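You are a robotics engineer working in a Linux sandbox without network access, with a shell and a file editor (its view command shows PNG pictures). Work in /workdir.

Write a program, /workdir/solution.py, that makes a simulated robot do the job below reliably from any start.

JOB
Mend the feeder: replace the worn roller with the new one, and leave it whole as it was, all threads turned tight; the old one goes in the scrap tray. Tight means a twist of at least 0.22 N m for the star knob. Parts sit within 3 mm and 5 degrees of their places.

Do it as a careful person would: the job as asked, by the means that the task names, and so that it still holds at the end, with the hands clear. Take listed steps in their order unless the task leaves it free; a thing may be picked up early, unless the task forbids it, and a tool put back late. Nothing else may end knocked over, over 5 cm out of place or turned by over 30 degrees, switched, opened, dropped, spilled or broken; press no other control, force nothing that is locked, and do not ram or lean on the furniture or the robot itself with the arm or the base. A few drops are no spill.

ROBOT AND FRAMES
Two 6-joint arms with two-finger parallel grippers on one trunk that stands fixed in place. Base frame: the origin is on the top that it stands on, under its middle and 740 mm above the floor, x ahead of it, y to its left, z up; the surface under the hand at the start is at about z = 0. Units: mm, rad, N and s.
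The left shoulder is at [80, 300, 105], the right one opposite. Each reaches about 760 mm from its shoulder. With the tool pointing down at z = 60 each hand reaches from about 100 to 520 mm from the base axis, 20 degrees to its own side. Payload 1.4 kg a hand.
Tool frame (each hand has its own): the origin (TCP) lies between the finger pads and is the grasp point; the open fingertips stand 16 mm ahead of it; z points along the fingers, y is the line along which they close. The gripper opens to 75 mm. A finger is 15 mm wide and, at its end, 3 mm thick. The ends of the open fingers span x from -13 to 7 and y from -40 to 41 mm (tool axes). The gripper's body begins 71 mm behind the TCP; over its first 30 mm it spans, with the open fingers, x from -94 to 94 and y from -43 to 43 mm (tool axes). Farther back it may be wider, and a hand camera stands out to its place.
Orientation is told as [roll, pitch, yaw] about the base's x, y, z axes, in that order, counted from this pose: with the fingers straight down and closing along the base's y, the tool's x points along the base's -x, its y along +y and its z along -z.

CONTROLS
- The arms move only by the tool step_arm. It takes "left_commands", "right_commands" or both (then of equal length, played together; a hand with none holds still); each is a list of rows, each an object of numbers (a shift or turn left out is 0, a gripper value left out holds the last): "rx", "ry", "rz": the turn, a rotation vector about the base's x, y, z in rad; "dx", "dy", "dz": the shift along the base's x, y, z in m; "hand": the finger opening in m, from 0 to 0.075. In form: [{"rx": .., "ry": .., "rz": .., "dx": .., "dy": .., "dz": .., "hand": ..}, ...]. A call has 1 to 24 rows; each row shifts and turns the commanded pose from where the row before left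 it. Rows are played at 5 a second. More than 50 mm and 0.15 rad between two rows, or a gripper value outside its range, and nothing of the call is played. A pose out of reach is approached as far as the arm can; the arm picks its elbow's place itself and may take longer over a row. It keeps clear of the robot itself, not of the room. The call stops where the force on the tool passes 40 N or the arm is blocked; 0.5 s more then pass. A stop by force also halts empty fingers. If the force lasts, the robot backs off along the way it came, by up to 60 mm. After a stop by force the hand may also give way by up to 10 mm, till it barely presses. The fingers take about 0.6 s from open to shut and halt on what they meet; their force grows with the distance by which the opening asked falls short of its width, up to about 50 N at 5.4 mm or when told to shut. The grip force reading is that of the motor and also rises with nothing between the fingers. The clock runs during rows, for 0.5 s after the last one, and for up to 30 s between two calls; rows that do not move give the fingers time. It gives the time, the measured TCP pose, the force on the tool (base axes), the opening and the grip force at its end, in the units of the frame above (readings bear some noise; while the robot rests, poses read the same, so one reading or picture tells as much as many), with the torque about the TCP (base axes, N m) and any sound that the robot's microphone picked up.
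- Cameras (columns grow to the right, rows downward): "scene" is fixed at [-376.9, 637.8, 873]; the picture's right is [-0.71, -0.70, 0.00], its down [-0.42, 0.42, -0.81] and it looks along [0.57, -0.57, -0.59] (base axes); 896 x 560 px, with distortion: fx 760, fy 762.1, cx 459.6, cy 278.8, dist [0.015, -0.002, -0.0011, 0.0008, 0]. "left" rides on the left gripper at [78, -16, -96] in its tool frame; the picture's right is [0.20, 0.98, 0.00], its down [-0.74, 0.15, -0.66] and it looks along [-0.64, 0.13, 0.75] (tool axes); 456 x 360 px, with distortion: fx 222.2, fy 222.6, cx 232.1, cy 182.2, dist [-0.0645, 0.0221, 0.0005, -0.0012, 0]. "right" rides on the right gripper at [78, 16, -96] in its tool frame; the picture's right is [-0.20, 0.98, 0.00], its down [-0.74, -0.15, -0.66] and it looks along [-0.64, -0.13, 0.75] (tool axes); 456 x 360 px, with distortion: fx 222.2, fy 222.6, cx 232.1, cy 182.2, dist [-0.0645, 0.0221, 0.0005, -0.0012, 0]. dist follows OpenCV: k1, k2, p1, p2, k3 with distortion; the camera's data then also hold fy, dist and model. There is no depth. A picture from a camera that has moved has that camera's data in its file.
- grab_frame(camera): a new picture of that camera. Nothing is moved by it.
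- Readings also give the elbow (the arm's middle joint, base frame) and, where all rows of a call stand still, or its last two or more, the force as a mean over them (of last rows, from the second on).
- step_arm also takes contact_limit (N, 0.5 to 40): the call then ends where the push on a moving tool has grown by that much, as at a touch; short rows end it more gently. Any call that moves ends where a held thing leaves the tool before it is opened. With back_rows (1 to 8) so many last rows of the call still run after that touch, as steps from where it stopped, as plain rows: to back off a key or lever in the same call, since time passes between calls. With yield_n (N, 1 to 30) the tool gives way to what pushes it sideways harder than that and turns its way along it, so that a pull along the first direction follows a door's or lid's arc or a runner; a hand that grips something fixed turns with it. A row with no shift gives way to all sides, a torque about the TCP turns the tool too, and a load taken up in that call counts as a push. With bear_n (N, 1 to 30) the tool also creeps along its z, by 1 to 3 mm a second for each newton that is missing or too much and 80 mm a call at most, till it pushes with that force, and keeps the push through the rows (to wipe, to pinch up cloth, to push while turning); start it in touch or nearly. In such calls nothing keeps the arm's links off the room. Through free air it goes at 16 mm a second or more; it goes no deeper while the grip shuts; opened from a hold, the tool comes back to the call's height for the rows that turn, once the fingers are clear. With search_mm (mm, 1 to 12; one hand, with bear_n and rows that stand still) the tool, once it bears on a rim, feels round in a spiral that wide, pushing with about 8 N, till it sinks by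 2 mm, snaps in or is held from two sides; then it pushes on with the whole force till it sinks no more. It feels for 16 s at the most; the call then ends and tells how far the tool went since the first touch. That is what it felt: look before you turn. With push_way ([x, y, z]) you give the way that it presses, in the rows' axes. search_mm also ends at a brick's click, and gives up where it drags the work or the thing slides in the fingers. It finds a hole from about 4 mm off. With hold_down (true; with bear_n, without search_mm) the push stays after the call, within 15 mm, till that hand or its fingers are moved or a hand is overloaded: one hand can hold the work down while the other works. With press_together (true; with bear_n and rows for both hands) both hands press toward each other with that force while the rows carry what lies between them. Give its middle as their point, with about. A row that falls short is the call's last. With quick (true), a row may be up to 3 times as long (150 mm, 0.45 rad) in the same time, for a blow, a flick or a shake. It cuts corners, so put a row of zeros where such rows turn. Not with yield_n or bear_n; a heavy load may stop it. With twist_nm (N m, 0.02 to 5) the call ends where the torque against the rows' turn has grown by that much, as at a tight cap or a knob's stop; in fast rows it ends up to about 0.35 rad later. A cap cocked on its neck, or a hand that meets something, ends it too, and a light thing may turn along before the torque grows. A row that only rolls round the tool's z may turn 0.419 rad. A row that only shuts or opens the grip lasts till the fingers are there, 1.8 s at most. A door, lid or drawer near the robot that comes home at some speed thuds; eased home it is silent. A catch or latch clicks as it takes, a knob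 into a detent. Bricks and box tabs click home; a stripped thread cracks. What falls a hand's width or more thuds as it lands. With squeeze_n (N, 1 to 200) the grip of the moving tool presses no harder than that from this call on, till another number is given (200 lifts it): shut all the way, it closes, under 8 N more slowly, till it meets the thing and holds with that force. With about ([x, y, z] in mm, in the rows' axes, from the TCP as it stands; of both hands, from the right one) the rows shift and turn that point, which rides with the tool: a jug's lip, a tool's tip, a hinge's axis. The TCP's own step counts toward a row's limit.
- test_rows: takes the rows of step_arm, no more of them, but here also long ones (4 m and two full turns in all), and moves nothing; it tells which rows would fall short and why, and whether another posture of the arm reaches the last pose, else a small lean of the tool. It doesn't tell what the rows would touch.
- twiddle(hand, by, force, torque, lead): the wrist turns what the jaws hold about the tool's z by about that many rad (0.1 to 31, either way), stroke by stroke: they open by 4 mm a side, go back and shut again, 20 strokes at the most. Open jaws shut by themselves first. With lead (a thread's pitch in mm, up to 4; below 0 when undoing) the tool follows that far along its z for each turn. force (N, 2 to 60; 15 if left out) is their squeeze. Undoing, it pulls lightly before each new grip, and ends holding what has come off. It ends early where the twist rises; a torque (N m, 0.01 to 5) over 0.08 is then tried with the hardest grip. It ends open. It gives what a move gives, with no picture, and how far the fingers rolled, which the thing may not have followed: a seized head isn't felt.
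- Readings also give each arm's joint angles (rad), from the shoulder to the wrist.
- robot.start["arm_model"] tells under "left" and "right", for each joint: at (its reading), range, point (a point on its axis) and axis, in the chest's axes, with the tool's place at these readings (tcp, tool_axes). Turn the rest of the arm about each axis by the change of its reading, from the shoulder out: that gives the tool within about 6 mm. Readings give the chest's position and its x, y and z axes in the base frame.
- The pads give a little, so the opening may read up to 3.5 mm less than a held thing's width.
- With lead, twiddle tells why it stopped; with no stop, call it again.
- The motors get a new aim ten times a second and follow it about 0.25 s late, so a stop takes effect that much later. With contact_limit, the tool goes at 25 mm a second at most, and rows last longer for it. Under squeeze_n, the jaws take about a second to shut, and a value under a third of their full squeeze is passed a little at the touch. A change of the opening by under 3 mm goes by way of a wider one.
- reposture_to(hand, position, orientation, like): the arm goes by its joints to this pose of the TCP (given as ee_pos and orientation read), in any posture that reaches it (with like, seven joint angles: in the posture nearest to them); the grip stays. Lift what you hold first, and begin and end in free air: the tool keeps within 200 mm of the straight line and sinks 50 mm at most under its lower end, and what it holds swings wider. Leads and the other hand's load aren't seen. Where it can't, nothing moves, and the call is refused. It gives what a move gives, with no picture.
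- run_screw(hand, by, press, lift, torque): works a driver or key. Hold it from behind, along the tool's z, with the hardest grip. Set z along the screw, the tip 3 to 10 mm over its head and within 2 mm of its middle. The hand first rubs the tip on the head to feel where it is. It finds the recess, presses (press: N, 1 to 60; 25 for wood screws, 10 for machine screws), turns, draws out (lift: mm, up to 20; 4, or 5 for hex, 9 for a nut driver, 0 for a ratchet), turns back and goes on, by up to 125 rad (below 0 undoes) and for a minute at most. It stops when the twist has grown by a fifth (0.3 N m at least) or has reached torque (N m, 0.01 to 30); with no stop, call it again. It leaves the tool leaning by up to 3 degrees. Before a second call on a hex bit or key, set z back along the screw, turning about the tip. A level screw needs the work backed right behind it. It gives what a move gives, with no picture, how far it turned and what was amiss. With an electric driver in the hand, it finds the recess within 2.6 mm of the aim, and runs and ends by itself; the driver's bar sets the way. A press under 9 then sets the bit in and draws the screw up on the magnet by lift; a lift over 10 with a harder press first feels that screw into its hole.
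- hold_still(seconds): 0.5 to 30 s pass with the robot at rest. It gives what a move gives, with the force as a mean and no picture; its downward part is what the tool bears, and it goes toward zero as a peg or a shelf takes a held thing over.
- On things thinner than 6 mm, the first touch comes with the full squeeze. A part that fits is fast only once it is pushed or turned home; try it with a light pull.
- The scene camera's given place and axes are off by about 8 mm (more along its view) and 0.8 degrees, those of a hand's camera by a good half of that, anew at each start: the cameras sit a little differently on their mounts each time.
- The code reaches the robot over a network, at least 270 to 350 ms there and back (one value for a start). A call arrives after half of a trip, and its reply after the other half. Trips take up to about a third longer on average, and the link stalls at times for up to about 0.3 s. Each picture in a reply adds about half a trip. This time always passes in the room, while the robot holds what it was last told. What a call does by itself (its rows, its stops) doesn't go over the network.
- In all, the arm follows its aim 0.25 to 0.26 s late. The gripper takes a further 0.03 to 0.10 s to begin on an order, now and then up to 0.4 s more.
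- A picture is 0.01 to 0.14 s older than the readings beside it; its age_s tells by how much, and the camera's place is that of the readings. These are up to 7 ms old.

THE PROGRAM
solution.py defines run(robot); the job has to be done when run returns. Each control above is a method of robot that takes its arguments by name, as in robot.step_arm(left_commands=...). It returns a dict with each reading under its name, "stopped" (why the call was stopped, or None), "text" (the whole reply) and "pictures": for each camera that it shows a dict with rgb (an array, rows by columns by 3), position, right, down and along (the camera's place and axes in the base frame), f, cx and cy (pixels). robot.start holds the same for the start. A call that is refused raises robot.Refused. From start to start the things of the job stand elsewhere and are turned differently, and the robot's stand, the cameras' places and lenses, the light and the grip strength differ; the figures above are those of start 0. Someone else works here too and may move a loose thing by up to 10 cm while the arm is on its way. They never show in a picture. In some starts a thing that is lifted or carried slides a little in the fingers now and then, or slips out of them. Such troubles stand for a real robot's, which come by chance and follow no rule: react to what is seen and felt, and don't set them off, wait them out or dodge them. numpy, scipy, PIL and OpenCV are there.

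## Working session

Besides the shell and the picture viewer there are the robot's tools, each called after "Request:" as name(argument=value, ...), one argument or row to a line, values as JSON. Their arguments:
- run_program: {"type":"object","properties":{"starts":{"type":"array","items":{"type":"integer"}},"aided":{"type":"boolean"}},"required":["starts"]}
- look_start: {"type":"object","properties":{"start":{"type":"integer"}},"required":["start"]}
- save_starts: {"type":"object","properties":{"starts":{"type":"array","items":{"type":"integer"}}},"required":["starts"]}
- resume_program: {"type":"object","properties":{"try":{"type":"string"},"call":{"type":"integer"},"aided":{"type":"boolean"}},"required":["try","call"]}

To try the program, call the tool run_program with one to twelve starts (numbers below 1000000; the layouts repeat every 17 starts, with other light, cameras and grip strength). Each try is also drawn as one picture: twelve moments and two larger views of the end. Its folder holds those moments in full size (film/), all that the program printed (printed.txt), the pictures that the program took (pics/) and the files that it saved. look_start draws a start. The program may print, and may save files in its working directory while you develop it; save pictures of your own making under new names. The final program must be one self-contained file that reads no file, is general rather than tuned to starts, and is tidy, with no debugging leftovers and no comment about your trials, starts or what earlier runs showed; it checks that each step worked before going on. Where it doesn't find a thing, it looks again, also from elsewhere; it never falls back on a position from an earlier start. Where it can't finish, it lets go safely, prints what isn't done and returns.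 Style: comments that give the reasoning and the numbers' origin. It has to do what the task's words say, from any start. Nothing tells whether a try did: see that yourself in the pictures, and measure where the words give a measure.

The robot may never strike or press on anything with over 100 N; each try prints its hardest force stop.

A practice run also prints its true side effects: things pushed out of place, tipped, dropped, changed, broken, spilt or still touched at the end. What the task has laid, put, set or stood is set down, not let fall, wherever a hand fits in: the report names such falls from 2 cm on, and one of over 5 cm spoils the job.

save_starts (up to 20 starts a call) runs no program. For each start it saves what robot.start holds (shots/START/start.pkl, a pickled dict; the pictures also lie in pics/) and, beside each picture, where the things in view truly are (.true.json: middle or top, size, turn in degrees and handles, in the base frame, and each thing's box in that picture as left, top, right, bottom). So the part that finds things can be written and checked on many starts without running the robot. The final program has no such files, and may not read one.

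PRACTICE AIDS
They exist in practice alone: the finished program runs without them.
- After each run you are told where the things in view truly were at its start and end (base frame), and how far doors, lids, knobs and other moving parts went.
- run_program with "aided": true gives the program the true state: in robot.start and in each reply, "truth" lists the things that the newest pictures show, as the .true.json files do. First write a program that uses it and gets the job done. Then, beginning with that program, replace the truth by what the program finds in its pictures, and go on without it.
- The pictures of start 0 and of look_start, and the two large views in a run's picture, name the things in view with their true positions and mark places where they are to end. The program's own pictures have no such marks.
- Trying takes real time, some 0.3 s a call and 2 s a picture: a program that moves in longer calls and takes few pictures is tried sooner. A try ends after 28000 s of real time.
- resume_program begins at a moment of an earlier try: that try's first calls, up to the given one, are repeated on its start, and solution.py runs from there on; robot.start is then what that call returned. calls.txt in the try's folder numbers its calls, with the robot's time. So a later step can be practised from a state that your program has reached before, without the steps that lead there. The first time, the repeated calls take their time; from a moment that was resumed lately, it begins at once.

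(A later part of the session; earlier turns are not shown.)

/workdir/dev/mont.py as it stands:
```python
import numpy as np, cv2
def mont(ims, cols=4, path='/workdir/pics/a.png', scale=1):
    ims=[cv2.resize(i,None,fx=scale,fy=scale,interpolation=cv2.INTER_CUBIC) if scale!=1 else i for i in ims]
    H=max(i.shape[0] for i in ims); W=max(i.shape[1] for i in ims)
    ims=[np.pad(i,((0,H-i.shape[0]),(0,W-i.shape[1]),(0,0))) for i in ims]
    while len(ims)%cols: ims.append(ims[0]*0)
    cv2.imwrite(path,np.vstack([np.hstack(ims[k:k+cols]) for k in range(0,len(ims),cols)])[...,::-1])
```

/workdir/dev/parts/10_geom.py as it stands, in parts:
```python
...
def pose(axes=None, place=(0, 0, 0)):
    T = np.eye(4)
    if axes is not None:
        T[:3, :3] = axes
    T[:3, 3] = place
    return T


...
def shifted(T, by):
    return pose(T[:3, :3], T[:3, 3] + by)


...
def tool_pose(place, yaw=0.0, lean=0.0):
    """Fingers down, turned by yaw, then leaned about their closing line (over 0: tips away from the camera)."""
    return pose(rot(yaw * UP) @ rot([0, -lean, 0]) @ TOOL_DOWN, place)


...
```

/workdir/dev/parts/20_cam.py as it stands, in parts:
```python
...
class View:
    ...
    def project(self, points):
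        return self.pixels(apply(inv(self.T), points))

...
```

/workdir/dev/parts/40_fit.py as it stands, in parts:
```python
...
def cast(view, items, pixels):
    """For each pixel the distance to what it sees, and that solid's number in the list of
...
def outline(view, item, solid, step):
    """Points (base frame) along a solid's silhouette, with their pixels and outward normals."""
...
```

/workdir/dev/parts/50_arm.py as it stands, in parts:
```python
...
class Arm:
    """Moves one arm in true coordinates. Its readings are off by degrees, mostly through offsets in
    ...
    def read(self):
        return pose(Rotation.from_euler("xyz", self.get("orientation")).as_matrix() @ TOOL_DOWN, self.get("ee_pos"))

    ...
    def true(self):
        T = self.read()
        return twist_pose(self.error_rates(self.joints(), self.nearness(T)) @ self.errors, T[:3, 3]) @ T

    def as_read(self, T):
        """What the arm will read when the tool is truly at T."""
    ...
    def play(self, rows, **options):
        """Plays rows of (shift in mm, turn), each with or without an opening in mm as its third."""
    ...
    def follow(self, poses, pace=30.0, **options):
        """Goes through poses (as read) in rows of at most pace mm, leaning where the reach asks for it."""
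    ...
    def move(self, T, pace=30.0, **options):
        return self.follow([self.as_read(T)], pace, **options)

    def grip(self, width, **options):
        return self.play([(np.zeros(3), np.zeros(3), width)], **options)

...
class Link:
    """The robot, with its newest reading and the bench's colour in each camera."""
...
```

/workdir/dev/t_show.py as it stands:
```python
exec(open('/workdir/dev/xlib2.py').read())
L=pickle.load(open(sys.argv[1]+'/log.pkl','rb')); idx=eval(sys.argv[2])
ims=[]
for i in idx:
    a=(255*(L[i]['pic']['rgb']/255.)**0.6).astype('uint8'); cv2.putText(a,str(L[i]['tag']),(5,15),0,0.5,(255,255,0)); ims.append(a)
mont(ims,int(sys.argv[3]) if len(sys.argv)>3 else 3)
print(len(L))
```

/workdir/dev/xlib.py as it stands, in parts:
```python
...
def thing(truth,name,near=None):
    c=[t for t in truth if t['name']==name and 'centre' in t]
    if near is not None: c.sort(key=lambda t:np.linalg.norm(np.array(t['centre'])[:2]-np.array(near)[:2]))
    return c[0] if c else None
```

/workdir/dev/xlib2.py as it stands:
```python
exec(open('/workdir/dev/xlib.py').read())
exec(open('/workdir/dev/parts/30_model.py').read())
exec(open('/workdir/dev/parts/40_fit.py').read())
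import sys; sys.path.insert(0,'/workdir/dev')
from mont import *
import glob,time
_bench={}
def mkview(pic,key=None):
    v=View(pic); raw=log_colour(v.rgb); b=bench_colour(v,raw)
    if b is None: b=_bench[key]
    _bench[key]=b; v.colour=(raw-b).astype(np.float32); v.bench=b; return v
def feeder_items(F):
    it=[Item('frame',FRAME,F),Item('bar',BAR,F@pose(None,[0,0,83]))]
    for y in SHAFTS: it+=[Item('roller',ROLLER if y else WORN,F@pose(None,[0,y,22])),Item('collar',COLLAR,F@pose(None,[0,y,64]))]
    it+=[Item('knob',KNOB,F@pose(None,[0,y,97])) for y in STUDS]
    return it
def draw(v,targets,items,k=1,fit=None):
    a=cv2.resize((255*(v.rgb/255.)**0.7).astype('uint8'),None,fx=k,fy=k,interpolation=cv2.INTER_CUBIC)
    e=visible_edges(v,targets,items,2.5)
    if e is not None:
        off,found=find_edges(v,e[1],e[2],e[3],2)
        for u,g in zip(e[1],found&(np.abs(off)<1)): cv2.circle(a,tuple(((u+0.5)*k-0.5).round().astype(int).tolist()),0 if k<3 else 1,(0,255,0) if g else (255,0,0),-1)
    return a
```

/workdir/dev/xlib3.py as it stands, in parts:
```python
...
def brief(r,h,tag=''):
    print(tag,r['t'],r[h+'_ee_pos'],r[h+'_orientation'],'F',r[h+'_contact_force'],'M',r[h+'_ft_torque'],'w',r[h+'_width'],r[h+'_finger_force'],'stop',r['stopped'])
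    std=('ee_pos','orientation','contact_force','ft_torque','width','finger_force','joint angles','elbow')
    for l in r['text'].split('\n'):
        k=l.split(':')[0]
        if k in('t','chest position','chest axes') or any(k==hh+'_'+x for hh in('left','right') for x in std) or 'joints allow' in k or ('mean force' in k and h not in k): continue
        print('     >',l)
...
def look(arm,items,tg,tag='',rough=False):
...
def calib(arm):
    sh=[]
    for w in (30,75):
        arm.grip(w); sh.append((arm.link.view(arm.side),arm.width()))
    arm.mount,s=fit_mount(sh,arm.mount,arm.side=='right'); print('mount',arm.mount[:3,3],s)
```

View /workdir/pics/a.png

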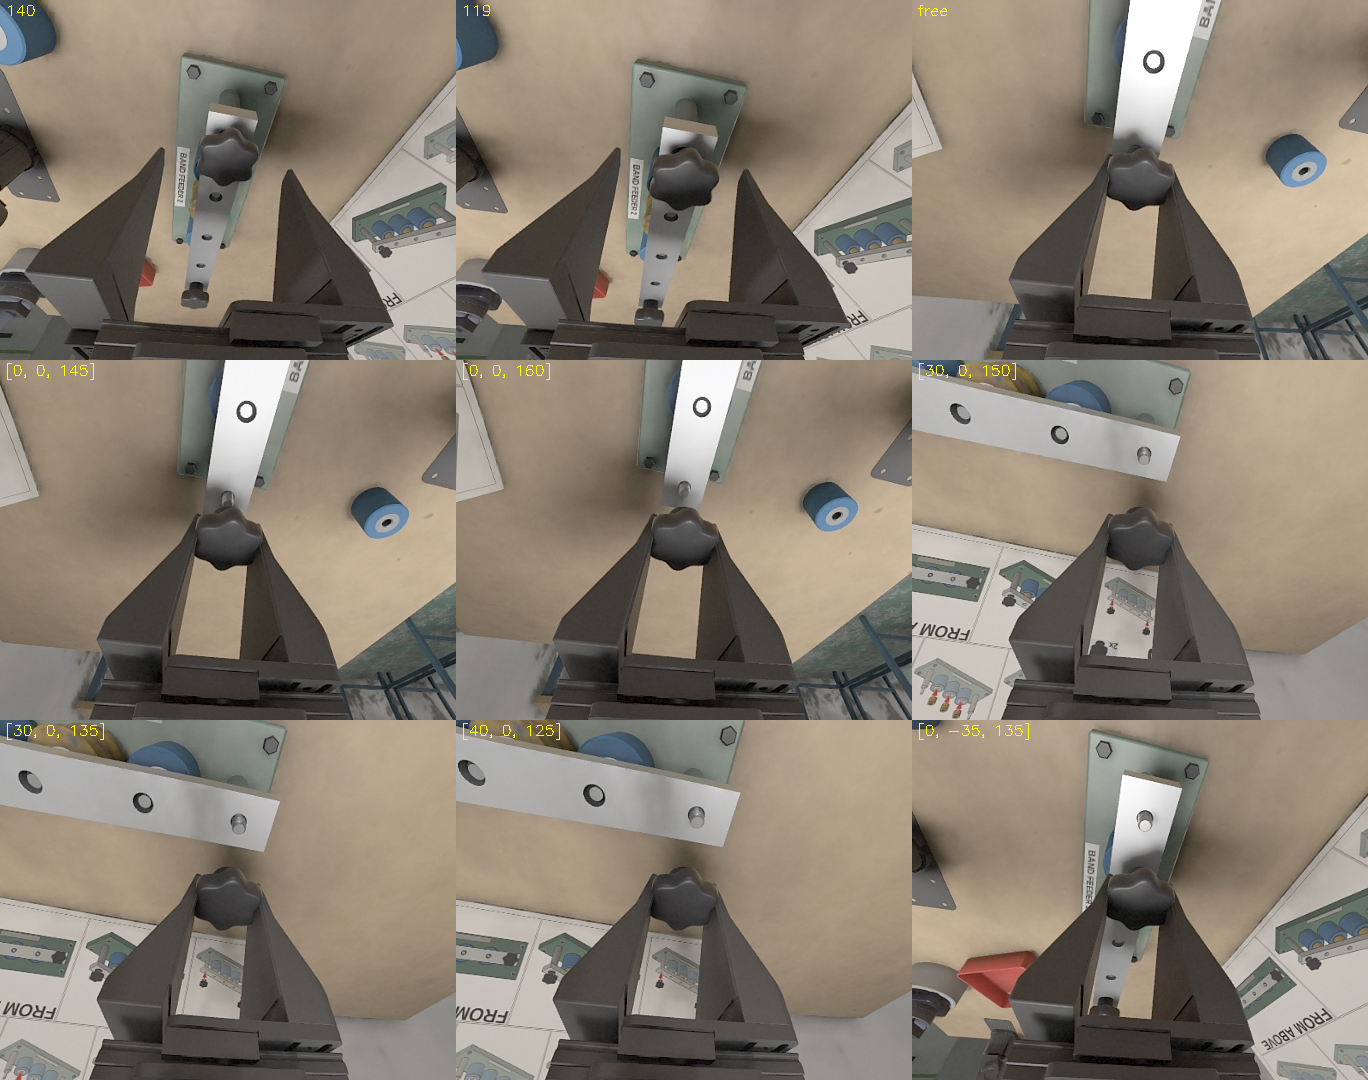

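```bash
cd /workdir; cat >> dev/xlib2.py <<'EOF'
def zoom(v,items,at,half=40,k=6,targets=None,gamma=0.6):
    c=v.project(np.array([at],float))[0].round().astype(int); x0,y0=c-half
    im=np.pad((255*(v.rgb/255.)**gamma).astype('uint8'),((200,200),(200,200),(0,0)))[y0+200:y0+200+2*half,x0+200:x0+200+2*half]
    a=cv2.resize(im,None,fx=k,fy=k,interpolation=cv2.INTER_CUBIC)
    for it in (targets if targets is not None else items):
        for s in it.solids:
            o=outline(v,it,s,1.2)
            if o is None or not len(o[0]): continue
            d,seen,pairs=cast(v,items,np.vstack([o[1]-0.4*o[2]]))
            own=pairs.index((it,s))
            for u,g in zip(o[1],seen==own):
                if g: cv2.circle(a,tuple(((u-[x0,y0]+0.5)*k-0.5).round().astype(int).tolist()),1,(0,255,0),-1)
    return a
def logview(e):
    v=mkview(e['pic'],e.get('h')); v.T=e['T']; return v
EOF
cat > dev/t_z.py <<'EOF'
exec(open('/workdir/dev/xlib2.py').read())
L=pickle.load(open('runs/007_start9/log.pkl','rb'))
F=pose(None,[320,300,0]); it=feeder_items(F); ims=[]
for i in (2,3,4): ims.append(zoom(logview(L[i]),it,[320,415,113],45,5))
it=it[:-1]
for i in (-4,-3,-2): ims.append(zoom(logview(L[i]),it,[320,415,100],22,10))
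for i in (-4,-3,-8): ims.append(zoom(logview(L[i]),it,[320,360,97],22,10))
mont(ims,3)
EOF
python dev/t_z.py
```

```text
(no output)
```

View /workdir/pics/a.png

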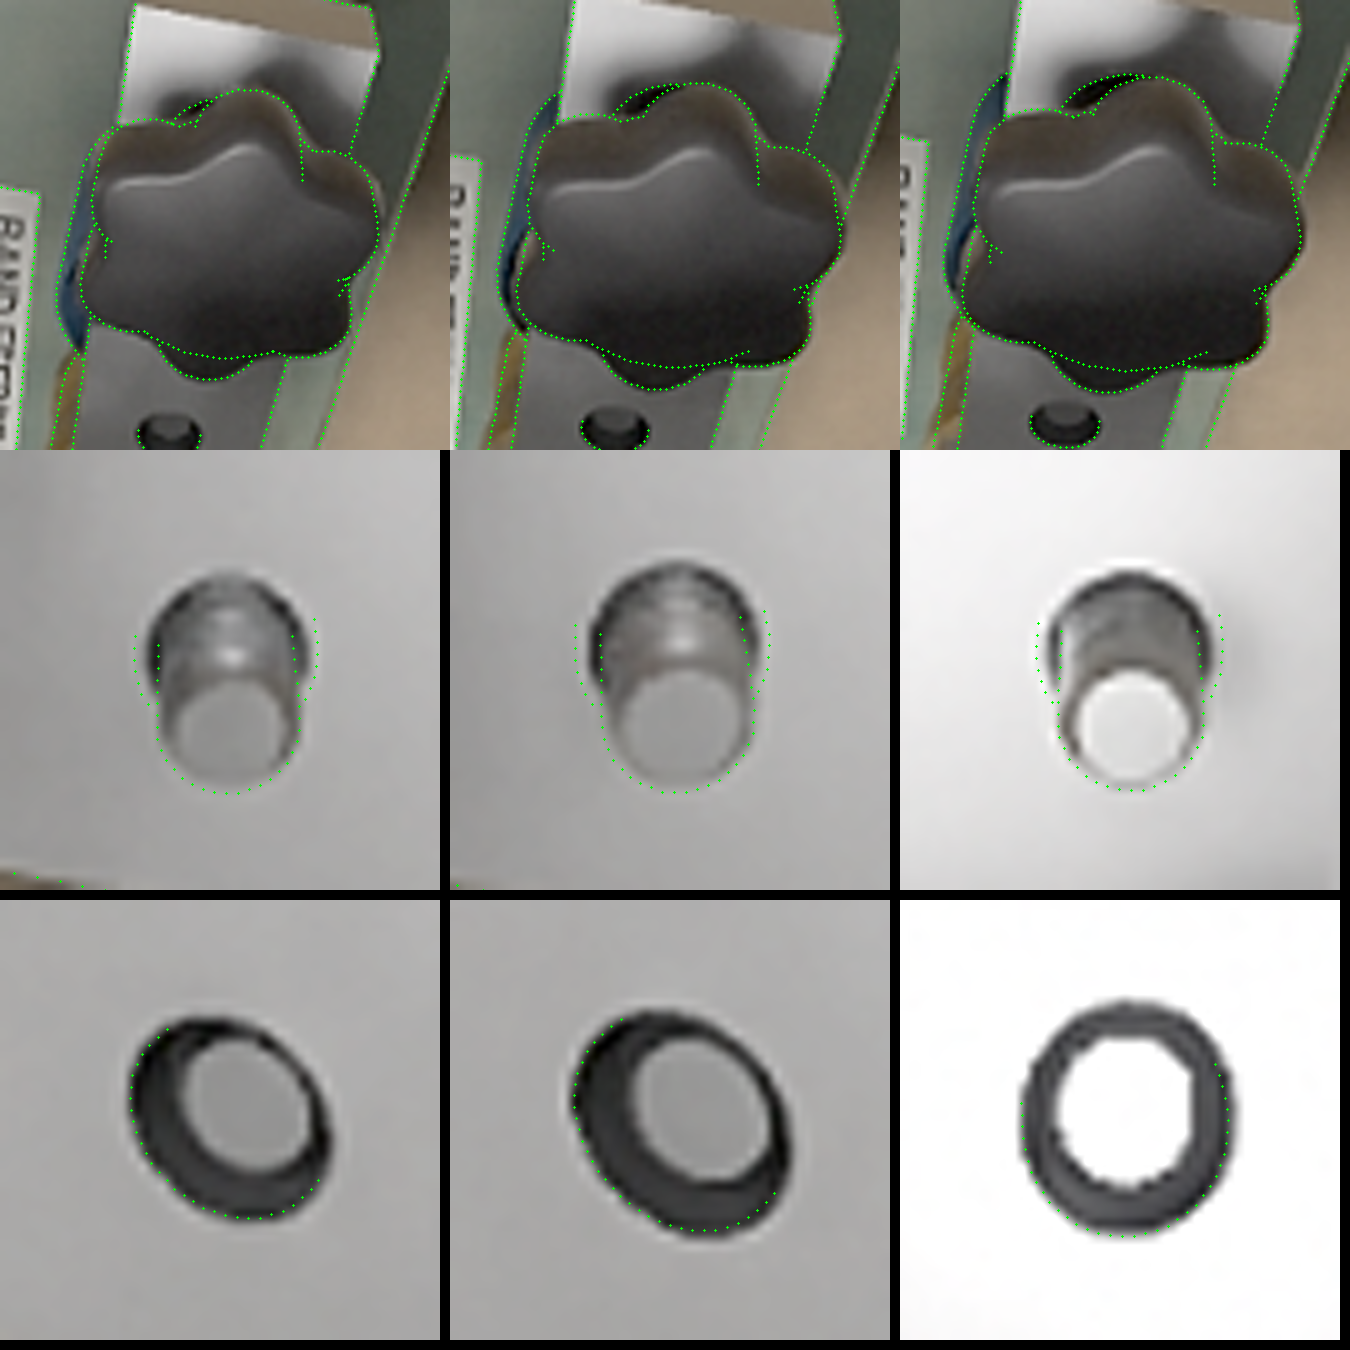

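```bash
cd /workdir; cat > solution.py <<'EOF'
exec(open('/workdir/dev/xlib3.py').read())
Z=np.zeros(3)
def run(robot):
    link=Link(robot); a=Arm(link,'left'); h='left'
    c=np.array(thing(robot.start['truth'],'bridge bar')['centre']); c[2]=0; F=pose(None,c)
    items=feeder_items(F); tg=[i for i in items if i.solids is not WORN and i.solids is not KNOB]
    a.follow([shifted(a.read(),[0,0,50])]); a.move(tool_pose([220,300,170])); calib(a)
    a.move(tool_pose(c+[-20,0,170])); look(a,items,tg,'first',True)
    k=c+[0,115,0]; yaw=np.radians(-90)
    for z in (160,140,125,119):
        a.move(tool_pose(k+[0,0,z],yaw)); look(a,items,tg,z)
    aim=[a.read()]
    def glide(steps,**o):
        rows=[]
        for z,deg,w in steps:
            T=a.as_read(tool_pose(k+[0,0,z],np.radians(deg))); rows.append((*gap(aim[0],T),w)); aim[0]=T
        r=a.play(rows,**o)
        if r['stopped']: aim[0]=a.read()
        return r
    def knob(tag):
        v,t=look(a,items,tg,tag); kn=thing(t,'star knob',k); print('   KNOB',kn and (kn['centre'],kn['yaw'],kn['tilt']))
    z=119; pitch=1.25
    for s in range(20):
        st=[(z,-90,30)]*3+[(z+pitch*i/24,-90+15*i,30) for i in range(1,13)]; z+=pitch/2
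        if s>=10: st+=[(z+10,90,30)]*2
        brief(glide(st,quick=True),h,'turn %d'%s); print('  over',a.true()[2,3]-z)
        if a.true()[2,3]-z>3: break
        brief(glide([(z,90,50)]*2+[(z,90-20*i,50) for i in range(1,10)],quick=True),h,'back')
        if s%4==0: knob('back')
    knob('free')
    a.move(tool_pose(k+[0,0,140],np.pi/2)); knob('up')
    for z in (136,132,131):
        a.move(tool_pose(k+[0,0,z],np.pi/2)); knob('down')
    aim[0]=a.read(); z=127
    brief(glide([(z+2,90,30),(z,90,30),(z-3,90,30),(z-6,90,30)]),h,'press'); knob('pressed')
    for s in range(11):
        push=5 if s<2 else 0
        st=[(z-push,90,30)]*3+[(z-push-pitch*i/24,90-15*i,30) for i in range(1,13)]; z-=pitch/2
        brief(glide(st,quick=True),h,'in %d'%s)
        if s<2:
            knob('in'); brief(glide([(z+10,-90,30)]*2),h,'pull'); print('  over',a.true()[2,3]-z)
        glide([(z,-90,50)]*2+[(z,-90+20*i,50) for i in range(1,10)],quick=True)
        if s%4==2: knob('back')
    for s in range(4):
        glide([(z,90,27)]*3); knob('slow')
        for j in range(1,19):
            r=glide([(z-pitch*j/36,90-10*j+5,27),(z-pitch*j/36,90-10*j,27)]); brief(r,h,'slow %d'%j)
            if abs(r['left_ft_torque'][2])>0.2: knob('tight')
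            if abs(r['left_ft_torque'][2])>1.3 or 'crack' in r['text']: break
        else:
            z-=pitch/2; glide([(z,-90,50)]*2+[(z,-90+20*i,50) for i in range(1,10)],quick=True); continue
        break
    a.grip(60); knob('end')
EOF
```

```text
(no output)
```

Request:
run_program(
  starts=[9],
  aided=true,
)

```text
start 9: the program ran to its end; ended at 334 s after 173 calls; force stops 0; side effects: none; picture: runs/008_start9/film.png
truly, at the start (base frame, mm): rubber roller middle [320.0, 360.0, 43.0], turned -90.0 degrees; brass collar middle [320.0, 360.0, 73.0], turned -90.0 degrees; new roller middle [134.0, 441.0, 21.0], turned 156.0 degrees; brass collar middle [320.0, 300.0, 73.0], turned -90.0 degrees; rubber roller middle [320.0, 240.0, 43.0], turned -90.0 degrees; brass collar middle [320.0, 240.0, 73.0], turned -90.0 degrees; bridge bar middle [320.0, 300.0, 90.0], turned -90.0 degrees; star knob middle [320.0, 415.0, 110.0], turned -90.0 degrees; star knob middle [320.0, 185.0, 110.0], turned -90.0 degrees; worn roller middle [320.0, 300.0, 43.0], turned -90.0 degrees; leaflet middle [620.0, 294.0, 133.0], turned -93.0 degrees; edge band roll middle [650.0, -200.0, 11.0], turned -65.0 degrees; scrap tray middle [155.0, 48.0, 18.0], turned -67.0 degrees
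truly, at the end (base frame, mm): rubber roller middle [320.0, 360.0, 43.0], turned -90.0 degrees; brass collar middle [320.0, 360.0, 73.0], turned -90.0 degrees; new roller middle [134.0, 441.0, 21.0], turned 156.0 degrees; brass collar middle [320.0, 300.0, 73.0], turned -90.0 degrees; rubber roller middle [320.0, 240.0, 43.0], turned -90.0 degrees; brass collar middle [320.0, 240.0, 73.0], turned -90.0 degrees; bridge bar middle [320.0, 300.0, 90.0], turned -90.0 degrees; star knob middle [320.0, 185.0, 110.0], turned -90.0 degrees; worn roller middle [320.0, 300.0, 43.0], turned -90.0 degrees; edge band roll middle [650.0, -200.0, 11.0], turned -65.0 degrees; leaflet middle [620.0, 294.0, 133.0], turned -93.0 degrees; scrap tray middle [155.0, 48.0, 18.0], turned -67.0 degrees
, 0.04] w 27.4 0.1 stop None
  look slow 0.94 96 corr [ 0.28 -0.22  0.02] [-0.01 -0.01  0.02] true [318.13 416.02 115.74] [-0.18 -0.11 89.37]
   KNOB ([320.0, 185.0, 110.0], -90.0, 0)
slow 1 307.5 [314.2, 415.1, 115.2] [0.023, 0.002, 1.372] F [-3.5, -2.7, -1.3] M [0.01, 0.0, 0.07] w 27.4 0.0 stop None
slow 2 308.7 [314.3, 415.3, 115.4] [0.021, 0.004, 1.197] F [-5.0, -2.0, -2.8] M [0.01, -0.03, 0.03] w 27.4 0.1 stop None
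slow 3 309.9 [314.3, 415.6, 115.1] [0.023, 0.011, 1.025] F [-2.5, -1.0, -1.4] M [0.0, -0.01, 0.06] w 27.4 0.1 stop None
slow 4 311.2 [315.0, 416.0, 115.6] [0.016, 0.011, 0.848] F [-3.6, -1.9, -2.2] M [0.0, -0.05, 0.06] w 27.4 0.1 stop None
slow 5 312.4 [315.3, 415.9, 115.7] [0.012, 0.019, 0.674] F [-6.1, -2.0, -2.4] M [0.0, -0.05, 0.09] w 27.4 0.1 stop None
slow 6 313.7 [316.5, 415.9, 115.7] [0.009, 0.023, 0.501] F [-3.8, -1.4, -2.7] M [0.0, -0.02, 0.05] w 27.4 0.0 stop None
slow 7 314.9 [316.2, 416.9, 115.6] [0.004, 0.025, 0.325] F [-5.0, -1.0, -3.0] M [-0.03, -0.02, 0.03] w 27.4 0.0 stop None
slow 8 316.3 [317.7, 416.5, 115.9] [0.0, 0.025, 0.149] F [2.5, 1.9, 1.2] M [-0.01, -0.01, 0.05] w 27.4 0.0 stop None
slow 9 317.5 [319.3, 417.0, 115.9] [-0.007, 0.028, -0.024] F [3.4, 1.8, 1.3] M [0.02, 0.03, 0.05] w 27.4 0.0 stop None
slow 10 318.8 [319.4, 417.2, 114.0] [-0.014, 0.033, -0.197] F [3.4, 1.6, 0.7] M [-0.03, -0.02, 0.04] w 27.4 0.2 stop None
slow 11 320.0 [319.2, 417.6, 114.1] [-0.021, 0.028, -0.377] F [3.4, 1.1, 0.9] M [0.01, 0.05, 0.05] w 27.4 0.1 stop None
slow 12 321.2 [319.5, 417.6, 114.0] [-0.028, 0.03, -0.548] F [5.8, 3.4, 2.5] M [0.01, 0.05, 0.01] w 27.4 0.1 stop None
slow 13 322.4 [319.5, 417.3, 114.0] [-0.035, 0.026, -0.726] F [2.2, 1.4, 0.9] M [0.04, 0.01, 0.04] w 27.4 0.0 stop None
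slow 14 323.6 [320.6, 416.0, 113.8] [-0.038, 0.021, -0.897] F [2.1, 0.4, 0.5] M [-0.02, 0.02, 0.03] w 27.4 0.0 stop None
slow 15 324.9 [320.5, 416.7, 113.6] [-0.044, 0.014, -1.072] F [4.5, 0.7, 2.7] M [-0.01, -0.01, -0.01] w 27.4 0.0 stop None
slow 16 326.1 [319.2, 416.4, 113.3] [-0.045, 0.009, -1.246] F [4.4, 1.4, 2.8] M [0.0, 0.02, 0.03] w 27.4 0.0 stop None
slow 17 327.3 [319.6, 416.0, 113.1] [-0.045, 0.002, -1.421] F [4.4, 1.0, 2.9] M [0.02, 0.01, 0.05] w 27.4 0.0 stop None
slow 18 328.6 [319.2, 414.9, 112.9] [-0.045, -0.005, -1.599] F [4.4, 1.0, 1.6] M [0.03, 0.03, 0.02] w 27.4 0.0 stop None
  look end 0.9 91 corr [-0.23 -0.04 -0.04] [ 0.01  0.02 -0.05] true [317.2  416.   113.89] [-0.16 -0.02 89.14]
   KNOB ([320.0, 185.0, 110.0], -90.0, 0)
```

```bash
cd /workdir; grep -vE "mean force" runs/008_start9/printed.txt | sed -e 's/corr.*true/true/' -e 's/stop None//' | cut -c1-150
```

```text
mount [ 78.91 -12.78 -91.97] 0.8166666666666667
  look first 0.93 450 true [293.85 299.1  170.33] [-0.37 -1.55  1.33]
  look 160 0.89 317 true [325.76 415.63 159.79] [  0.23  -0.72 -89.44]
  look 140 0.89 342 true [320.14 415.21 139.  ] [ -0.16  -0.43 -90.22]
  look 125 0.88 330 true [318.94 416.08 126.26] [  0.11   0.22 -89.93]
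  look 119 0.88 324 true [319.45 416.16 120.87] [  0.22   0.17 -89.89]
turn 0 22.5 [319.7, 412.0, 118.6] [0.037, -0.005, 1.531] F [3.5, 3.1, 4.1] M [-0.1, 0.11, -0.1] w 32.2 20.8 
  over 0.6480892990638409
back 26.2 [323.3, 411.8, 116.1] [-0.042, 0.004, -1.599] F [0.2, -1.2, -0.3] M [0.0, -0.02, 0.05] w 50.2 0.1 
  look back 0.84 267 true [321.48 414.59 117.68] [ -0.1   -0.01 -89.92]
   KNOB ([320.0, 415.0, 111.0], 89.0, 0)
turn 1 30.7 [320.0, 412.4, 116.9] [0.035, 0.002, 1.527] F [0.3, 1.6, 1.9] M [-0.08, -0.19, -0.06] w 32.2 20.3 
  over -1.7981190892966623
back 33.9 [323.3, 410.7, 116.3] [-0.044, 0.003, -1.597] F [0.6, 0.4, 1.0] M [-0.02, -0.01, 0.06] w 50.2 0.1 
turn 2 38.3 [320.3, 412.6, 116.6] [0.04, 0.003, 1.524] F [2.0, 1.9, 1.7] M [0.02, -0.34, -0.05] w 32.4 20.5 
  over -2.7605571323494047
back 41.5 [322.8, 411.8, 116.9] [-0.043, 0.002, -1.597] F [-0.1, -0.2, -0.1] M [-0.02, -0.03, 0.02] w 50.2 0.0 
turn 3 46.0 [320.3, 412.2, 117.8] [0.035, 0.002, 1.524] F [4.5, 6.6, 1.0] M [-0.22, 0.07, -0.1] w 32.2 20.6 
  over -2.1332453956112687
back 49.7 [323.7, 411.6, 117.6] [-0.044, 0.005, -1.597] F [4.3, 2.2, 2.0] M [-0.03, -0.01, 0.06] w 50.2 0.2 
turn 4 54.0 [319.8, 413.2, 118.4] [0.033, 0.0, 1.527] F [3.5, 3.6, 4.5] M [-0.1, 0.13, -0.07] w 32.2 20.9 
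  over -2.139243656063954
back 57.7 [322.7, 410.6, 118.0] [-0.045, 0.004, -1.597] F [3.6, 2.0, 1.1] M [-0.09, -0.02, 0.06] w 50.2 0.0 
  look back 0.84 272 true [320.46 413.95 119.24] [ -0.32  -0.04 -89.6 ]
   KNOB ([320.0, 415.0, 113.0], 88.0, 0)
turn 5 62.2 [320.0, 413.2, 118.5] [0.035, 0.002, 1.529] F [3.7, 2.7, 2.4] M [-0.06, 0.01, -0.07] w 32.2 20.5 
  over -2.6410625734573046
back 65.6 [323.9, 409.8, 119.2] [-0.045, 0.003, -1.599] F [0.6, 0.3, -0.9] M [-0.07, -0.09, 0.04] w 50.2 0.0 
turn 6 69.8 [319.9, 413.7, 119.9] [0.039, -0.009, 1.527] F [0.9, 1.7, 1.1] M [0.03, 0.0, -0.09] w 32.2 20.9 
  over -1.8645979875674072
back 73.1 [322.7, 410.3, 120.1] [-0.042, 0.002, -1.597] F [2.6, 0.7, 2.0] M [-0.04, 0.07, 0.03] w 50.2 0.0 
turn 7 77.2 [320.1, 413.4, 121.1] [0.035, -0.009, 1.527] F [2.9, 3.2, 2.8] M [-0.06, 0.13, -0.06] w 32.2 20.1 
  over -1.263952713311582
back 80.9 [323.0, 410.2, 121.0] [-0.044, 0.002, -1.599] F [-0.4, 0.4, -0.2] M [-0.03, -0.03, 0.08] w 50.2 0.0 
turn 8 85.2 [320.2, 413.2, 120.8] [0.038, -0.005, 1.523] F [2.5, 2.6, 1.7] M [0.02, -0.28, -0.03] w 32.2 20.6 
  over -2.239870067639174
back 88.4 [323.6, 411.1, 121.2] [-0.042, 0.002, -1.599] F [4.5, 0.2, 2.3] M [-0.01, -0.02, 0.03] w 50.2 0.1 
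  look back 0.82 265 true [322.1 413.9 122.6] [ -0.1   -0.16 -89.83]
   KNOB ([320.0, 415.0, 116.0], 88.0, 0)
turn 9 93.0 [320.2, 413.4, 121.8] [0.037, -0.009, 1.525] F [3.0, 4.2, 2.7] M [-0.14, 0.02, -0.1] w 32.2 20.4 
  over -1.7015481154456609
back 96.8 [322.4, 410.2, 121.2] [-0.042, 0.005, -1.601] F [4.5, 1.7, 1.4] M [-0.05, 0.0, 0.02] w 50.2 0.1 
turn 10 101.5 [318.9, 413.0, 122.8] [0.047, -0.004, 1.526] F [-1.9, 0.1, -6.0] M [-0.01, -0.28, -0.07] w 32.2 20.6 
  over -1.4387150578914003
back 104.7 [322.5, 410.7, 122.3] [-0.042, 0.005, -1.595] F [5.3, 0.7, 0.8] M [0.02, 0.02, 0.03] w 50.2 0.0 
turn 11 109.4 [319.3, 412.6, 123.5] [0.047, 0.0, 1.525] F [-2.2, -0.4, -6.6] M [0.03, -0.33, -0.05] w 32.2 20.7 
  over -1.3476894896328133
back 112.4 [323.3, 410.2, 123.3] [-0.044, 0.002, -1.601] F [4.6, 0.9, 1.2] M [0.02, 0.03, 0.05] w 50.2 0.1 
turn 12 117.1 [317.2, 410.3, 128.1] [0.052, 0.005, 1.538] F [0.4, -0.8, -1.2] M [0.1, 0.0, -0.06] w 32.2 19.9 
  over 2.5604467930340604
back 120.2 [322.1, 410.1, 123.6] [-0.045, 0.003, -1.597] F [-2.3, 1.0, -0.6] M [-0.05, -0.04, 0.06] w 50.2 0.0 
     > heard: thud
  look back 0.88 294 true [320.15 413.61 125.01] [ -0.26  -0.06 -89.56]
   KNOB ([320.0, 185.0, 110.0], -90.0, 0)
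turn 13 125.2 [318.0, 407.2, 130.0] [0.043, 0.019, 1.536] F [1.1, -1.2, -1.2] M [0.03, -0.02, -0.02] w 30.2 0.0 
  over 3.875357740685871
  look free 0.93 115 true [319.05 408.95 131.6 ] [ 0.73  0.87 89.6 ]
   KNOB ([320.0, 185.0, 110.0], -90.0, 0)
  look up 0.97 119 true [321.55 413.69 141.04] [-0.17  0.11 90.  ]
   KNOB ([320.0, 185.0, 110.0], -90.0, 0)
  look down 0.95 114 true [321.9  415.49 139.05] [-0.4   0.02 90.15]
   KNOB ([320.0, 185.0, 110.0], -90.0, 0)
  look down 0.95 113 true [319.41 415.   132.53] [ 0.12  0.05 90.15]
   KNOB ([320.0, 185.0, 110.0], -90.0, 0)
  look down 0.92 107 true [319.71 415.3  131.51] [ 0.04  0.04 90.17]
   KNOB ([320.0, 185.0, 110.0], -90.0, 0)
press 133.8 [319.0, 414.1, 119.1] [0.028, 0.0, 1.539] F [3.7, 2.1, 2.6] M [-0.06, 0.05, -0.01] w 30.2 0.1 
  look pressed 0.93 100 true [319.32 415.37 120.19] [-0.1  -0.08 89.78]
   KNOB ([320.0, 185.0, 110.0], -90.0, 0)
in 0 138.2 [321.6, 413.1, 118.7] [-0.045, -0.007, -1.599] F [0.0, 0.4, 0.1] M [-0.03, -0.05, 0.02] w 30.2 0.1 
  look in 0.85 202 true [319.66 416.59 119.84] [ -0.34  -0.66 -89.62]
   KNOB ([320.0, 185.0, 110.0], -90.0, 0)
pull 140.1 [319.0, 411.9, 131.8] [-0.054, -0.009, -1.599] F [-2.6, -0.2, -2.0] M [-0.02, -0.04, -0.02] w 30.2 0.1 
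  over 6.5412269051192595
in 1 147.2 [320.1, 413.0, 117.7] [-0.049, -0.007, -1.604] F [-2.3, -1.0, -1.0] M [-0.01, -0.05, 0.07] w 30.2 0.0 
  look in 0.84 203 true [318.36 416.4  119.06] [ -0.51  -0.64 -89.98]
   KNOB ([320.0, 185.0, 110.0], -90.0, 0)
pull 149.0 [319.5, 412.5, 130.6] [-0.051, -0.009, -1.604] F [-1.7, -0.4, -2.0] M [0.03, -0.04, 0.02] w 30.2 0.1 
  over 6.168855203454314
in 2 156.2 [322.1, 411.8, 121.9] [-0.044, -0.005, -1.605] F [-0.4, 1.0, 0.6] M [-0.01, -0.01, 0.02] w 30.2 0.1 
  look back 0.96 108 true [320.43 414.44 123.29] [-0.12  0.02 89.29]
   KNOB ([320.0, 185.0, 110.0], -90.0, 0)
in 3 164.0 [322.1, 413.4, 122.1] [-0.043, -0.005, -1.599] F [4.3, 1.8, 1.6] M [0.03, -0.01, 0.05] w 30.2 0.1 
in 4 171.3 [321.1, 414.2, 120.9] [-0.044, -0.009, -1.597] F [4.3, 0.6, 1.8] M [0.01, 0.05, 0.07] w 30.2 0.0 
in 5 178.8 [321.2, 413.9, 120.3] [-0.043, -0.005, -1.599] F [4.1, 0.3, 2.7] M [0.01, 0.09, 0.06] w 30.2 0.0 
in 6 186.2 [320.6, 413.9, 118.8] [-0.047, -0.008, -1.597] F [1.1, 0.9, -0.3] M [0.03, -0.05, 0.06] w 30.2 0.1 
  look back 0.94 103 true [319.73 415.23 120.39] [-0.21 -0.17 89.31]
   KNOB ([320.0, 185.0, 110.0], -90.0, 0)
in 7 194.0 [320.8, 414.0, 118.4] [-0.044, -0.007, -1.599] F [3.1, 1.3, 1.4] M [-0.01, 0.0, 0.04] w 30.2 0.1 
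in 8 201.3 [320.7, 413.8, 117.7] [-0.044, -0.007, -1.599] F [2.2, 1.2, 2.6] M [0.02, 0.01, 0.06] w 30.2 0.0 
in 9 208.7 [321.5, 413.7, 117.0] [-0.045, -0.006, -1.6] F [3.1, 2.1, 2.0] M [-0.05, 0.03, -0.01] w 30.2 0.1 
in 10 216.3 [321.3, 413.6, 116.3] [-0.045, -0.007, -1.601] F [1.5, 0.3, 1.4] M [0.02, -0.02, 0.07] w 30.2 0.0 
  look back 0.94 98 true [319.38 415.4  117.59] [-0.17 -0.15 89.18]
   KNOB ([320.0, 185.0, 110.0], -90.0, 0)
  look slow 0.93 97 true [319.32 415.54 117.05] [-0.08 -0.08 89.29]
   KNOB ([320.0, 185.0, 110.0], -90.0, 0)
slow 1 223.5 [315.5, 414.3, 118.1] [0.024, 0.002, 1.372] F [0.0, 0.2, -0.7] M [0.02, 0.02, 0.02] w 27.4 0.0 
slow 2 224.8 [316.4, 414.6, 118.1] [0.023, 0.004, 1.202] F [-2.3, -1.2, -1.1] M [-0.02, 0.03, 0.02] w 27.4 0.1 
slow 3 226.0 [316.2, 414.7, 117.8] [0.023, 0.009, 1.024] F [-5.1, -3.0, -2.3] M [0.03, -0.01, 0.05] w 27.4 0.1 
slow 4 227.2 [316.8, 415.8, 118.2] [0.021, 0.014, 0.85] F [0.3, 1.1, 0.0] M [-0.01, 0.02, 0.09] w 27.4 0.0 
slow 5 228.5 [316.6, 415.2, 118.5] [0.016, 0.016, 0.672] F [-1.6, -0.1, -0.8] M [0.02, -0.03, 0.03] w 27.4 0.1 
slow 6 229.8 [316.5, 415.9, 117.9] [0.014, 0.021, 0.501] F [-2.3, -1.2, -2.0] M [0.02, -0.01, 0.05] w 27.4 0.1 
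slow 7 231.0 [317.4, 415.7, 117.8] [0.007, 0.023, 0.328] F [-1.1, -0.5, -0.4] M [0.0, -0.01, 0.02] w 27.4 0.0 
slow 8 232.3 [317.8, 416.1, 117.9] [0.0, 0.026, 0.152] F [-2.6, -2.1, -1.3] M [0.01, -0.05, 0.03] w 27.4 0.0 
slow 9 233.5 [319.3, 416.5, 118.2] [-0.005, 0.028, -0.025] F [1.5, 2.0, 1.1] M [0.01, 0.06, 0.07] w 27.4 0.1 
slow 10 234.8 [319.8, 416.3, 116.2] [-0.017, 0.033, -0.201] F [1.0, -0.1, -0.9] M [0.01, -0.01, 0.06] w 27.4 0.1 
slow 11 236.0 [320.9, 415.9, 115.9] [-0.021, 0.031, -0.374] F [3.1, 0.7, 1.1] M [-0.02, -0.02, 0.03] w 27.4 0.0 
slow 12 237.2 [320.6, 416.3, 116.2] [-0.028, 0.03, -0.544] F [2.8, 0.7, 1.3] M [0.01, 0.0, 0.01] w 27.4 0.0 
slow 13 238.5 [321.2, 416.2, 116.7] [-0.033, 0.022, -0.724] F [3.3, 0.7, 0.3] M [0.02, 0.0, 0.07] w 27.4 0.0 
slow 14 239.7 [321.3, 416.2, 115.9] [-0.038, 0.021, -0.896] F [2.9, 1.1, 0.8] M [-0.01, 0.01, 0.01] w 27.4 0.1 
slow 15 240.9 [321.6, 415.4, 116.1] [-0.04, 0.014, -1.073] F [2.1, 1.6, 2.2] M [-0.04, 0.02, 0.02] w 27.4 0.1 
slow 16 242.2 [320.6, 414.9, 116.2] [-0.042, 0.007, -1.246] F [3.5, 1.1, 1.4] M [-0.02, 0.03, 0.08] w 27.4 0.0 
slow 17 243.4 [321.3, 414.4, 115.8] [-0.047, 0.0, -1.424] F [1.9, 0.7, 0.9] M [-0.04, -0.02, 0.06] w 27.4 0.2 
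slow 18 244.6 [321.5, 413.7, 115.9] [-0.045, -0.009, -1.601] F [3.4, 0.5, 0.0] M [-0.02, -0.01, 0.04] w 27.4 0.0 
  look slow 0.91 93 true [318.84 415.41 116.74] [-0.08 -0.2  89.38]
   KNOB ([320.0, 185.0, 110.0], -90.0, 0)
slow 1 251.2 [314.8, 414.9, 116.8] [0.026, 0.002, 1.374] F [-2.2, -1.6, -0.2] M [-0.01, 0.06, 0.03] w 27.4 0.0 
slow 2 252.6 [315.3, 415.3, 117.1] [0.023, 0.003, 1.197] F [-4.2, -1.3, -1.5] M [0.03, -0.01, 0.03] w 27.4 0.1 
slow 3 253.8 [316.0, 416.0, 117.1] [0.024, 0.008, 1.025] F [0.1, 0.7, 0.3] M [-0.04, 0.08, 0.06] w 27.4 0.0 
slow 4 255.1 [315.7, 415.3, 117.5] [0.019, 0.012, 0.846] F [-2.2, -0.5, -1.4] M [-0.02, -0.01, 0.03] w 27.4 0.1 
slow 5 256.3 [315.7, 416.4, 117.4] [0.016, 0.021, 0.674] F [-5.2, -1.5, -2.4] M [-0.02, -0.04, -0.01] w 27.4 0.0 
slow 6 257.6 [316.1, 415.9, 117.9] [0.013, 0.021, 0.505] F [-3.2, -1.5, -1.1] M [-0.02, -0.03, 0.03] w 27.4 0.1 
slow 7 258.8 [316.8, 416.6, 116.9] [0.007, 0.028, 0.323] F [-3.8, -0.7, -2.1] M [-0.01, -0.02, 0.07] w 27.4 0.1 
slow 8 260.0 [318.0, 416.5, 117.0] [0.002, 0.028, 0.151] F [-0.5, 0.2, 0.2] M [0.01, -0.01, 0.04] w 27.4 0.0 
slow 9 261.2 [318.5, 416.7, 115.4] [-0.007, 0.032, -0.023] F [-2.2, 0.3, -1.5] M [0.01, 0.0, 0.03] w 27.4 0.1 
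slow 10 262.5 [319.7, 416.8, 115.6] [-0.014, 0.031, -0.202] F [0.1, 1.5, -0.3] M [-0.02, -0.06, -0.02] w 27.4 0.1 
slow 11 263.7 [320.6, 417.1, 115.3] [-0.025, 0.033, -0.372] F [1.3, 0.1, -0.9] M [0.03, -0.03, 0.06] w 27.4 0.1 
slow 12 264.9 [321.1, 416.9, 115.5] [-0.028, 0.03, -0.543] F [2.7, 1.3, 0.7] M [-0.03, 0.03, 0.03] w 27.4 0.1 
slow 13 266.2 [320.9, 416.1, 115.1] [-0.033, 0.022, -0.728] F [0.9, 0.7, 0.0] M [0.0, -0.01, 0.04] w 27.4 0.1 
slow 14 267.4 [321.3, 416.8, 116.0] [-0.035, 0.017, -0.897] F [3.0, 0.8, 0.8] M [0.03, 0.03, 0.03] w 27.4 0.0 
slow 15 268.6 [321.3, 416.0, 115.8] [-0.039, 0.012, -1.07] F [-0.5, 1.0, -1.1] M [-0.05, -0.07, 0.04] w 27.4 0.1 
slow 16 270.1 [320.4, 414.9, 114.8] [-0.042, 0.005, -1.248] F [4.0, 1.0, 2.0] M [0.01, 0.02, 0.03] w 27.4 0.0 
slow 17 271.4 [321.5, 414.6, 114.4] [-0.044, -0.002, -1.424] F [2.5, 0.9, -0.6] M [0.01, -0.03, 0.06] w 27.4 0.0 
slow 18 272.6 [321.7, 413.9, 115.1] [-0.042, -0.009, -1.597] F [2.6, 0.2, 0.2] M [0.0, -0.02, 0.02] w 27.4 0.1 
  look slow 0.94 97 true [318.56 416.54 115.93] [-0.29 -0.23 89.35]
   KNOB ([320.0, 185.0, 110.0], -90.0, 0)
slow 1 279.5 [315.4, 414.9, 116.0] [0.023, 0.0, 1.372] F [-4.6, -1.8, -2.3] M [0.03, -0.03, 0.01] w 27.4 0.0 
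slow 2 280.7 [315.5, 415.4, 116.2] [0.019, 0.002, 1.196] F [-4.6, -2.8, -1.7] M [0.0, 0.0, 0.02] w 27.4 0.0 
slow 3 281.9 [314.9, 415.4, 116.1] [0.023, 0.009, 1.021] F [-2.8, -1.3, -1.5] M [0.03, 0.03, 0.05] w 27.4 0.1 
slow 4 283.1 [316.2, 416.6, 116.5] [0.016, 0.011, 0.848] F [-2.9, -2.0, -1.0] M [0.02, -0.02, 0.08] w 27.4 0.1 
slow 5 284.4 [314.9, 416.1, 115.7] [0.012, 0.021, 0.674] F [-3.3, -0.9, -1.1] M [0.03, 0.02, 0.06] w 27.4 0.0 
slow 6 285.6 [315.9, 415.7, 116.3] [0.009, 0.021, 0.499] F [-6.1, -1.9, -2.5] M [0.06, -0.01, 0.05] w 27.4 0.0 
slow 7 286.9 [317.4, 415.6, 116.3] [0.005, 0.027, 0.323] F [-2.4, -1.1, -1.9] M [0.04, -0.03, 0.08] w 27.4 0.0 
slow 8 288.1 [318.6, 416.6, 116.4] [0.0, 0.024, 0.152] F [2.1, 1.4, 1.4] M [0.02, 0.01, 0.02] w 27.4 0.1 
slow 9 289.4 [319.7, 416.8, 115.8] [-0.005, 0.03, -0.025] F [0.8, -0.2, 0.2] M [-0.02, -0.01, 0.03] w 27.4 0.0 
slow 10 290.6 [319.7, 416.8, 114.1] [-0.014, 0.033, -0.203] F [3.3, 1.9, 1.6] M [0.04, -0.01, 0.04] w 27.4 0.1 
slow 11 291.8 [319.7, 416.7, 114.5] [-0.025, 0.03, -0.377] F [1.0, -0.3, 1.0] M [0.05, 0.0, 0.05] w 27.4 0.0 
slow 12 293.0 [320.4, 417.7, 114.8] [-0.028, 0.024, -0.548] F [3.2, 1.7, 0.7] M [0.05, 0.08, 0.01] w 27.4 0.1 
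slow 13 294.3 [319.6, 415.8, 114.3] [-0.033, 0.024, -0.726] F [5.7, 1.3, 1.3] M [-0.02, 0.03, 0.04] w 27.4 0.0 
slow 14 295.5 [320.0, 416.2, 114.4] [-0.035, 0.019, -0.899] F [2.6, 1.6, 1.1] M [0.04, 0.0, 0.06] w 27.4 0.0 
slow 15 296.7 [320.0, 416.5, 114.0] [-0.042, 0.014, -1.077] F [1.6, 1.0, 0.9] M [-0.05, -0.05, 0.03] w 27.4 0.0 
slow 16 297.9 [320.2, 415.2, 113.5] [-0.045, 0.007, -1.246] F [2.7, 1.0, 1.4] M [-0.05, 0.0, 0.02] w 27.4 0.0 
slow 17 299.2 [321.0, 414.7, 113.5] [-0.047, 0.0, -1.423] F [3.4, 2.4, 1.6] M [-0.06, -0.03, 0.03] w 27.4 0.1 
slow 18 300.4 [321.1, 414.1, 113.8] [-0.047, -0.009, -1.595] F [2.7, -0.7, 1.0] M [0.0, -0.01, 0.04] w 27.4 0.1 
  look slow 0.94 96 true [318.13 416.02 115.74] [-0.18 -0.11 89.37]
   KNOB ([320.0, 185.0, 110.0], -90.0, 0)
slow 1 307.5 [314.2, 415.1, 115.2] [0.023, 0.002, 1.372] F [-3.5, -2.7, -1.3] M [0.01, 0.0, 0.07] w 27.4 0.0 
slow 2 308.7 [314.3, 415.3, 115.4] [0.021, 0.004, 1.197] F [-5.0, -2.0, -2.8] M [0.01, -0.03, 0.03] w 27.4 0.1 
slow 3 309.9 [314.3, 415.6, 115.1] [0.023, 0.011, 1.025] F [-2.5, -1.0, -1.4] M [0.0, -0.01, 0.06] w 27.4 0.1 
slow 4 311.2 [315.0, 416.0, 115.6] [0.016, 0.011, 0.848] F [-3.6, -1.9, -2.2] M [0.0, -0.05, 0.06] w 27.4 0.1 
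slow 5 312.4 [315.3, 415.9, 115.7] [0.012, 0.019, 0.674] F [-6.1, -2.0, -2.4] M [0.0, -0.05, 0.09] w 27.4 0.1 
slow 6 313.7 [316.5, 415.9, 115.7] [0.009, 0.023, 0.501] F [-3.8, -1.4, -2.7] M [0.0, -0.02, 0.05] w 27.4 0.0 
slow 7 314.9 [316.2, 416.9, 115.6] [0.004, 0.025, 0.325] F [-5.0, -1.0, -3.0] M [-0.03, -0.02, 0.03] w 27.4 0.0 
slow 8 316.3 [317.7, 416.5, 115.9] [0.0, 0.025, 0.149] F [2.5, 1.9, 1.2] M [-0.01, -0.01, 0.05] w 27.4 0.0 
slow 9 317.5 [319.3, 417.0, 115.9] [-0.007, 0.028, -0.024] F [3.4, 1.8, 1.3] M [0.02, 0.03, 0.05] w 27.4 0.0 
slow 10 318.8 [319.4, 417.2, 114.0] [-0.014, 0.033, -0.197] F [3.4, 1.6, 0.7] M [-0.03, -0.02, 0.04] w 27.4 0.2 
slow 11 320.0 [319.2, 417.6, 114.1] [-0.021, 0.028, -0.377] F [3.4, 1.1, 0.9] M [0.01, 0.05, 0.05] w 27.4 0.1 
slow 12 321.2 [319.5, 417.6, 114.0] [-0.028, 0.03, -0.548] F [5.8, 3.4, 2.5] M [0.01, 0.05, 0.01] w 27.4 0.1 
slow 13 322.4 [319.5, 417.3, 114.0] [-0.035, 0.026, -0.726] F [2.2, 1.4, 0.9] M [0.04, 0.01, 0.04] w 27.4 0.0 
slow 14 323.6 [320.6, 416.0, 113.8] [-0.038, 0.021, -0.897] F [2.1, 0.4, 0.5] M [-0.02, 0.02, 0.03] w 27.4 0.0 
slow 15 324.9 [320.5, 416.7, 113.6] [-0.044, 0.014, -1.072] F [4.5, 0.7, 2.7] M [-0.01, -0.01, -0.01] w 27.4 0.0 
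slow 16 326.1 [319.2, 416.4, 113.3] [-0.045, 0.009, -1.246] F [4.4, 1.4, 2.8] M [0.0, 0.02, 0.03] w 27.4 0.0 
slow 17 327.3 [319.6, 416.0, 113.1] [-0.045, 0.002, -1.421] F [4.4, 1.0, 2.9] M [0.02, 0.01, 0.05] w 27.4 0.0 
slow 18 328.6 [319.2, 414.9, 112.9] [-0.045, -0.005, -1.599] F [4.4, 1.0, 1.6] M [0.03, 0.03, 0.02] w 27.4 0.0 
  look end 0.9 91 true [317.2  416.   113.89] [-0.16 -0.02 89.14]
   KNOB ([320.0, 185.0, 110.0], -90.0, 0)
```

```bash
cd /workdir; ls -l --time-style=full-iso runs/008_start9/solution.py runs/008_start9/printed.txt | awk '{print $7,$9}'; python dev/t_show.py runs/008_start9 "[8,9,10,14,15,-1]"
```

```text
17:28:47.457793319 runs/008_start9/printed.txt
17:14:12.846998949 runs/008_start9/solution.py
25
```

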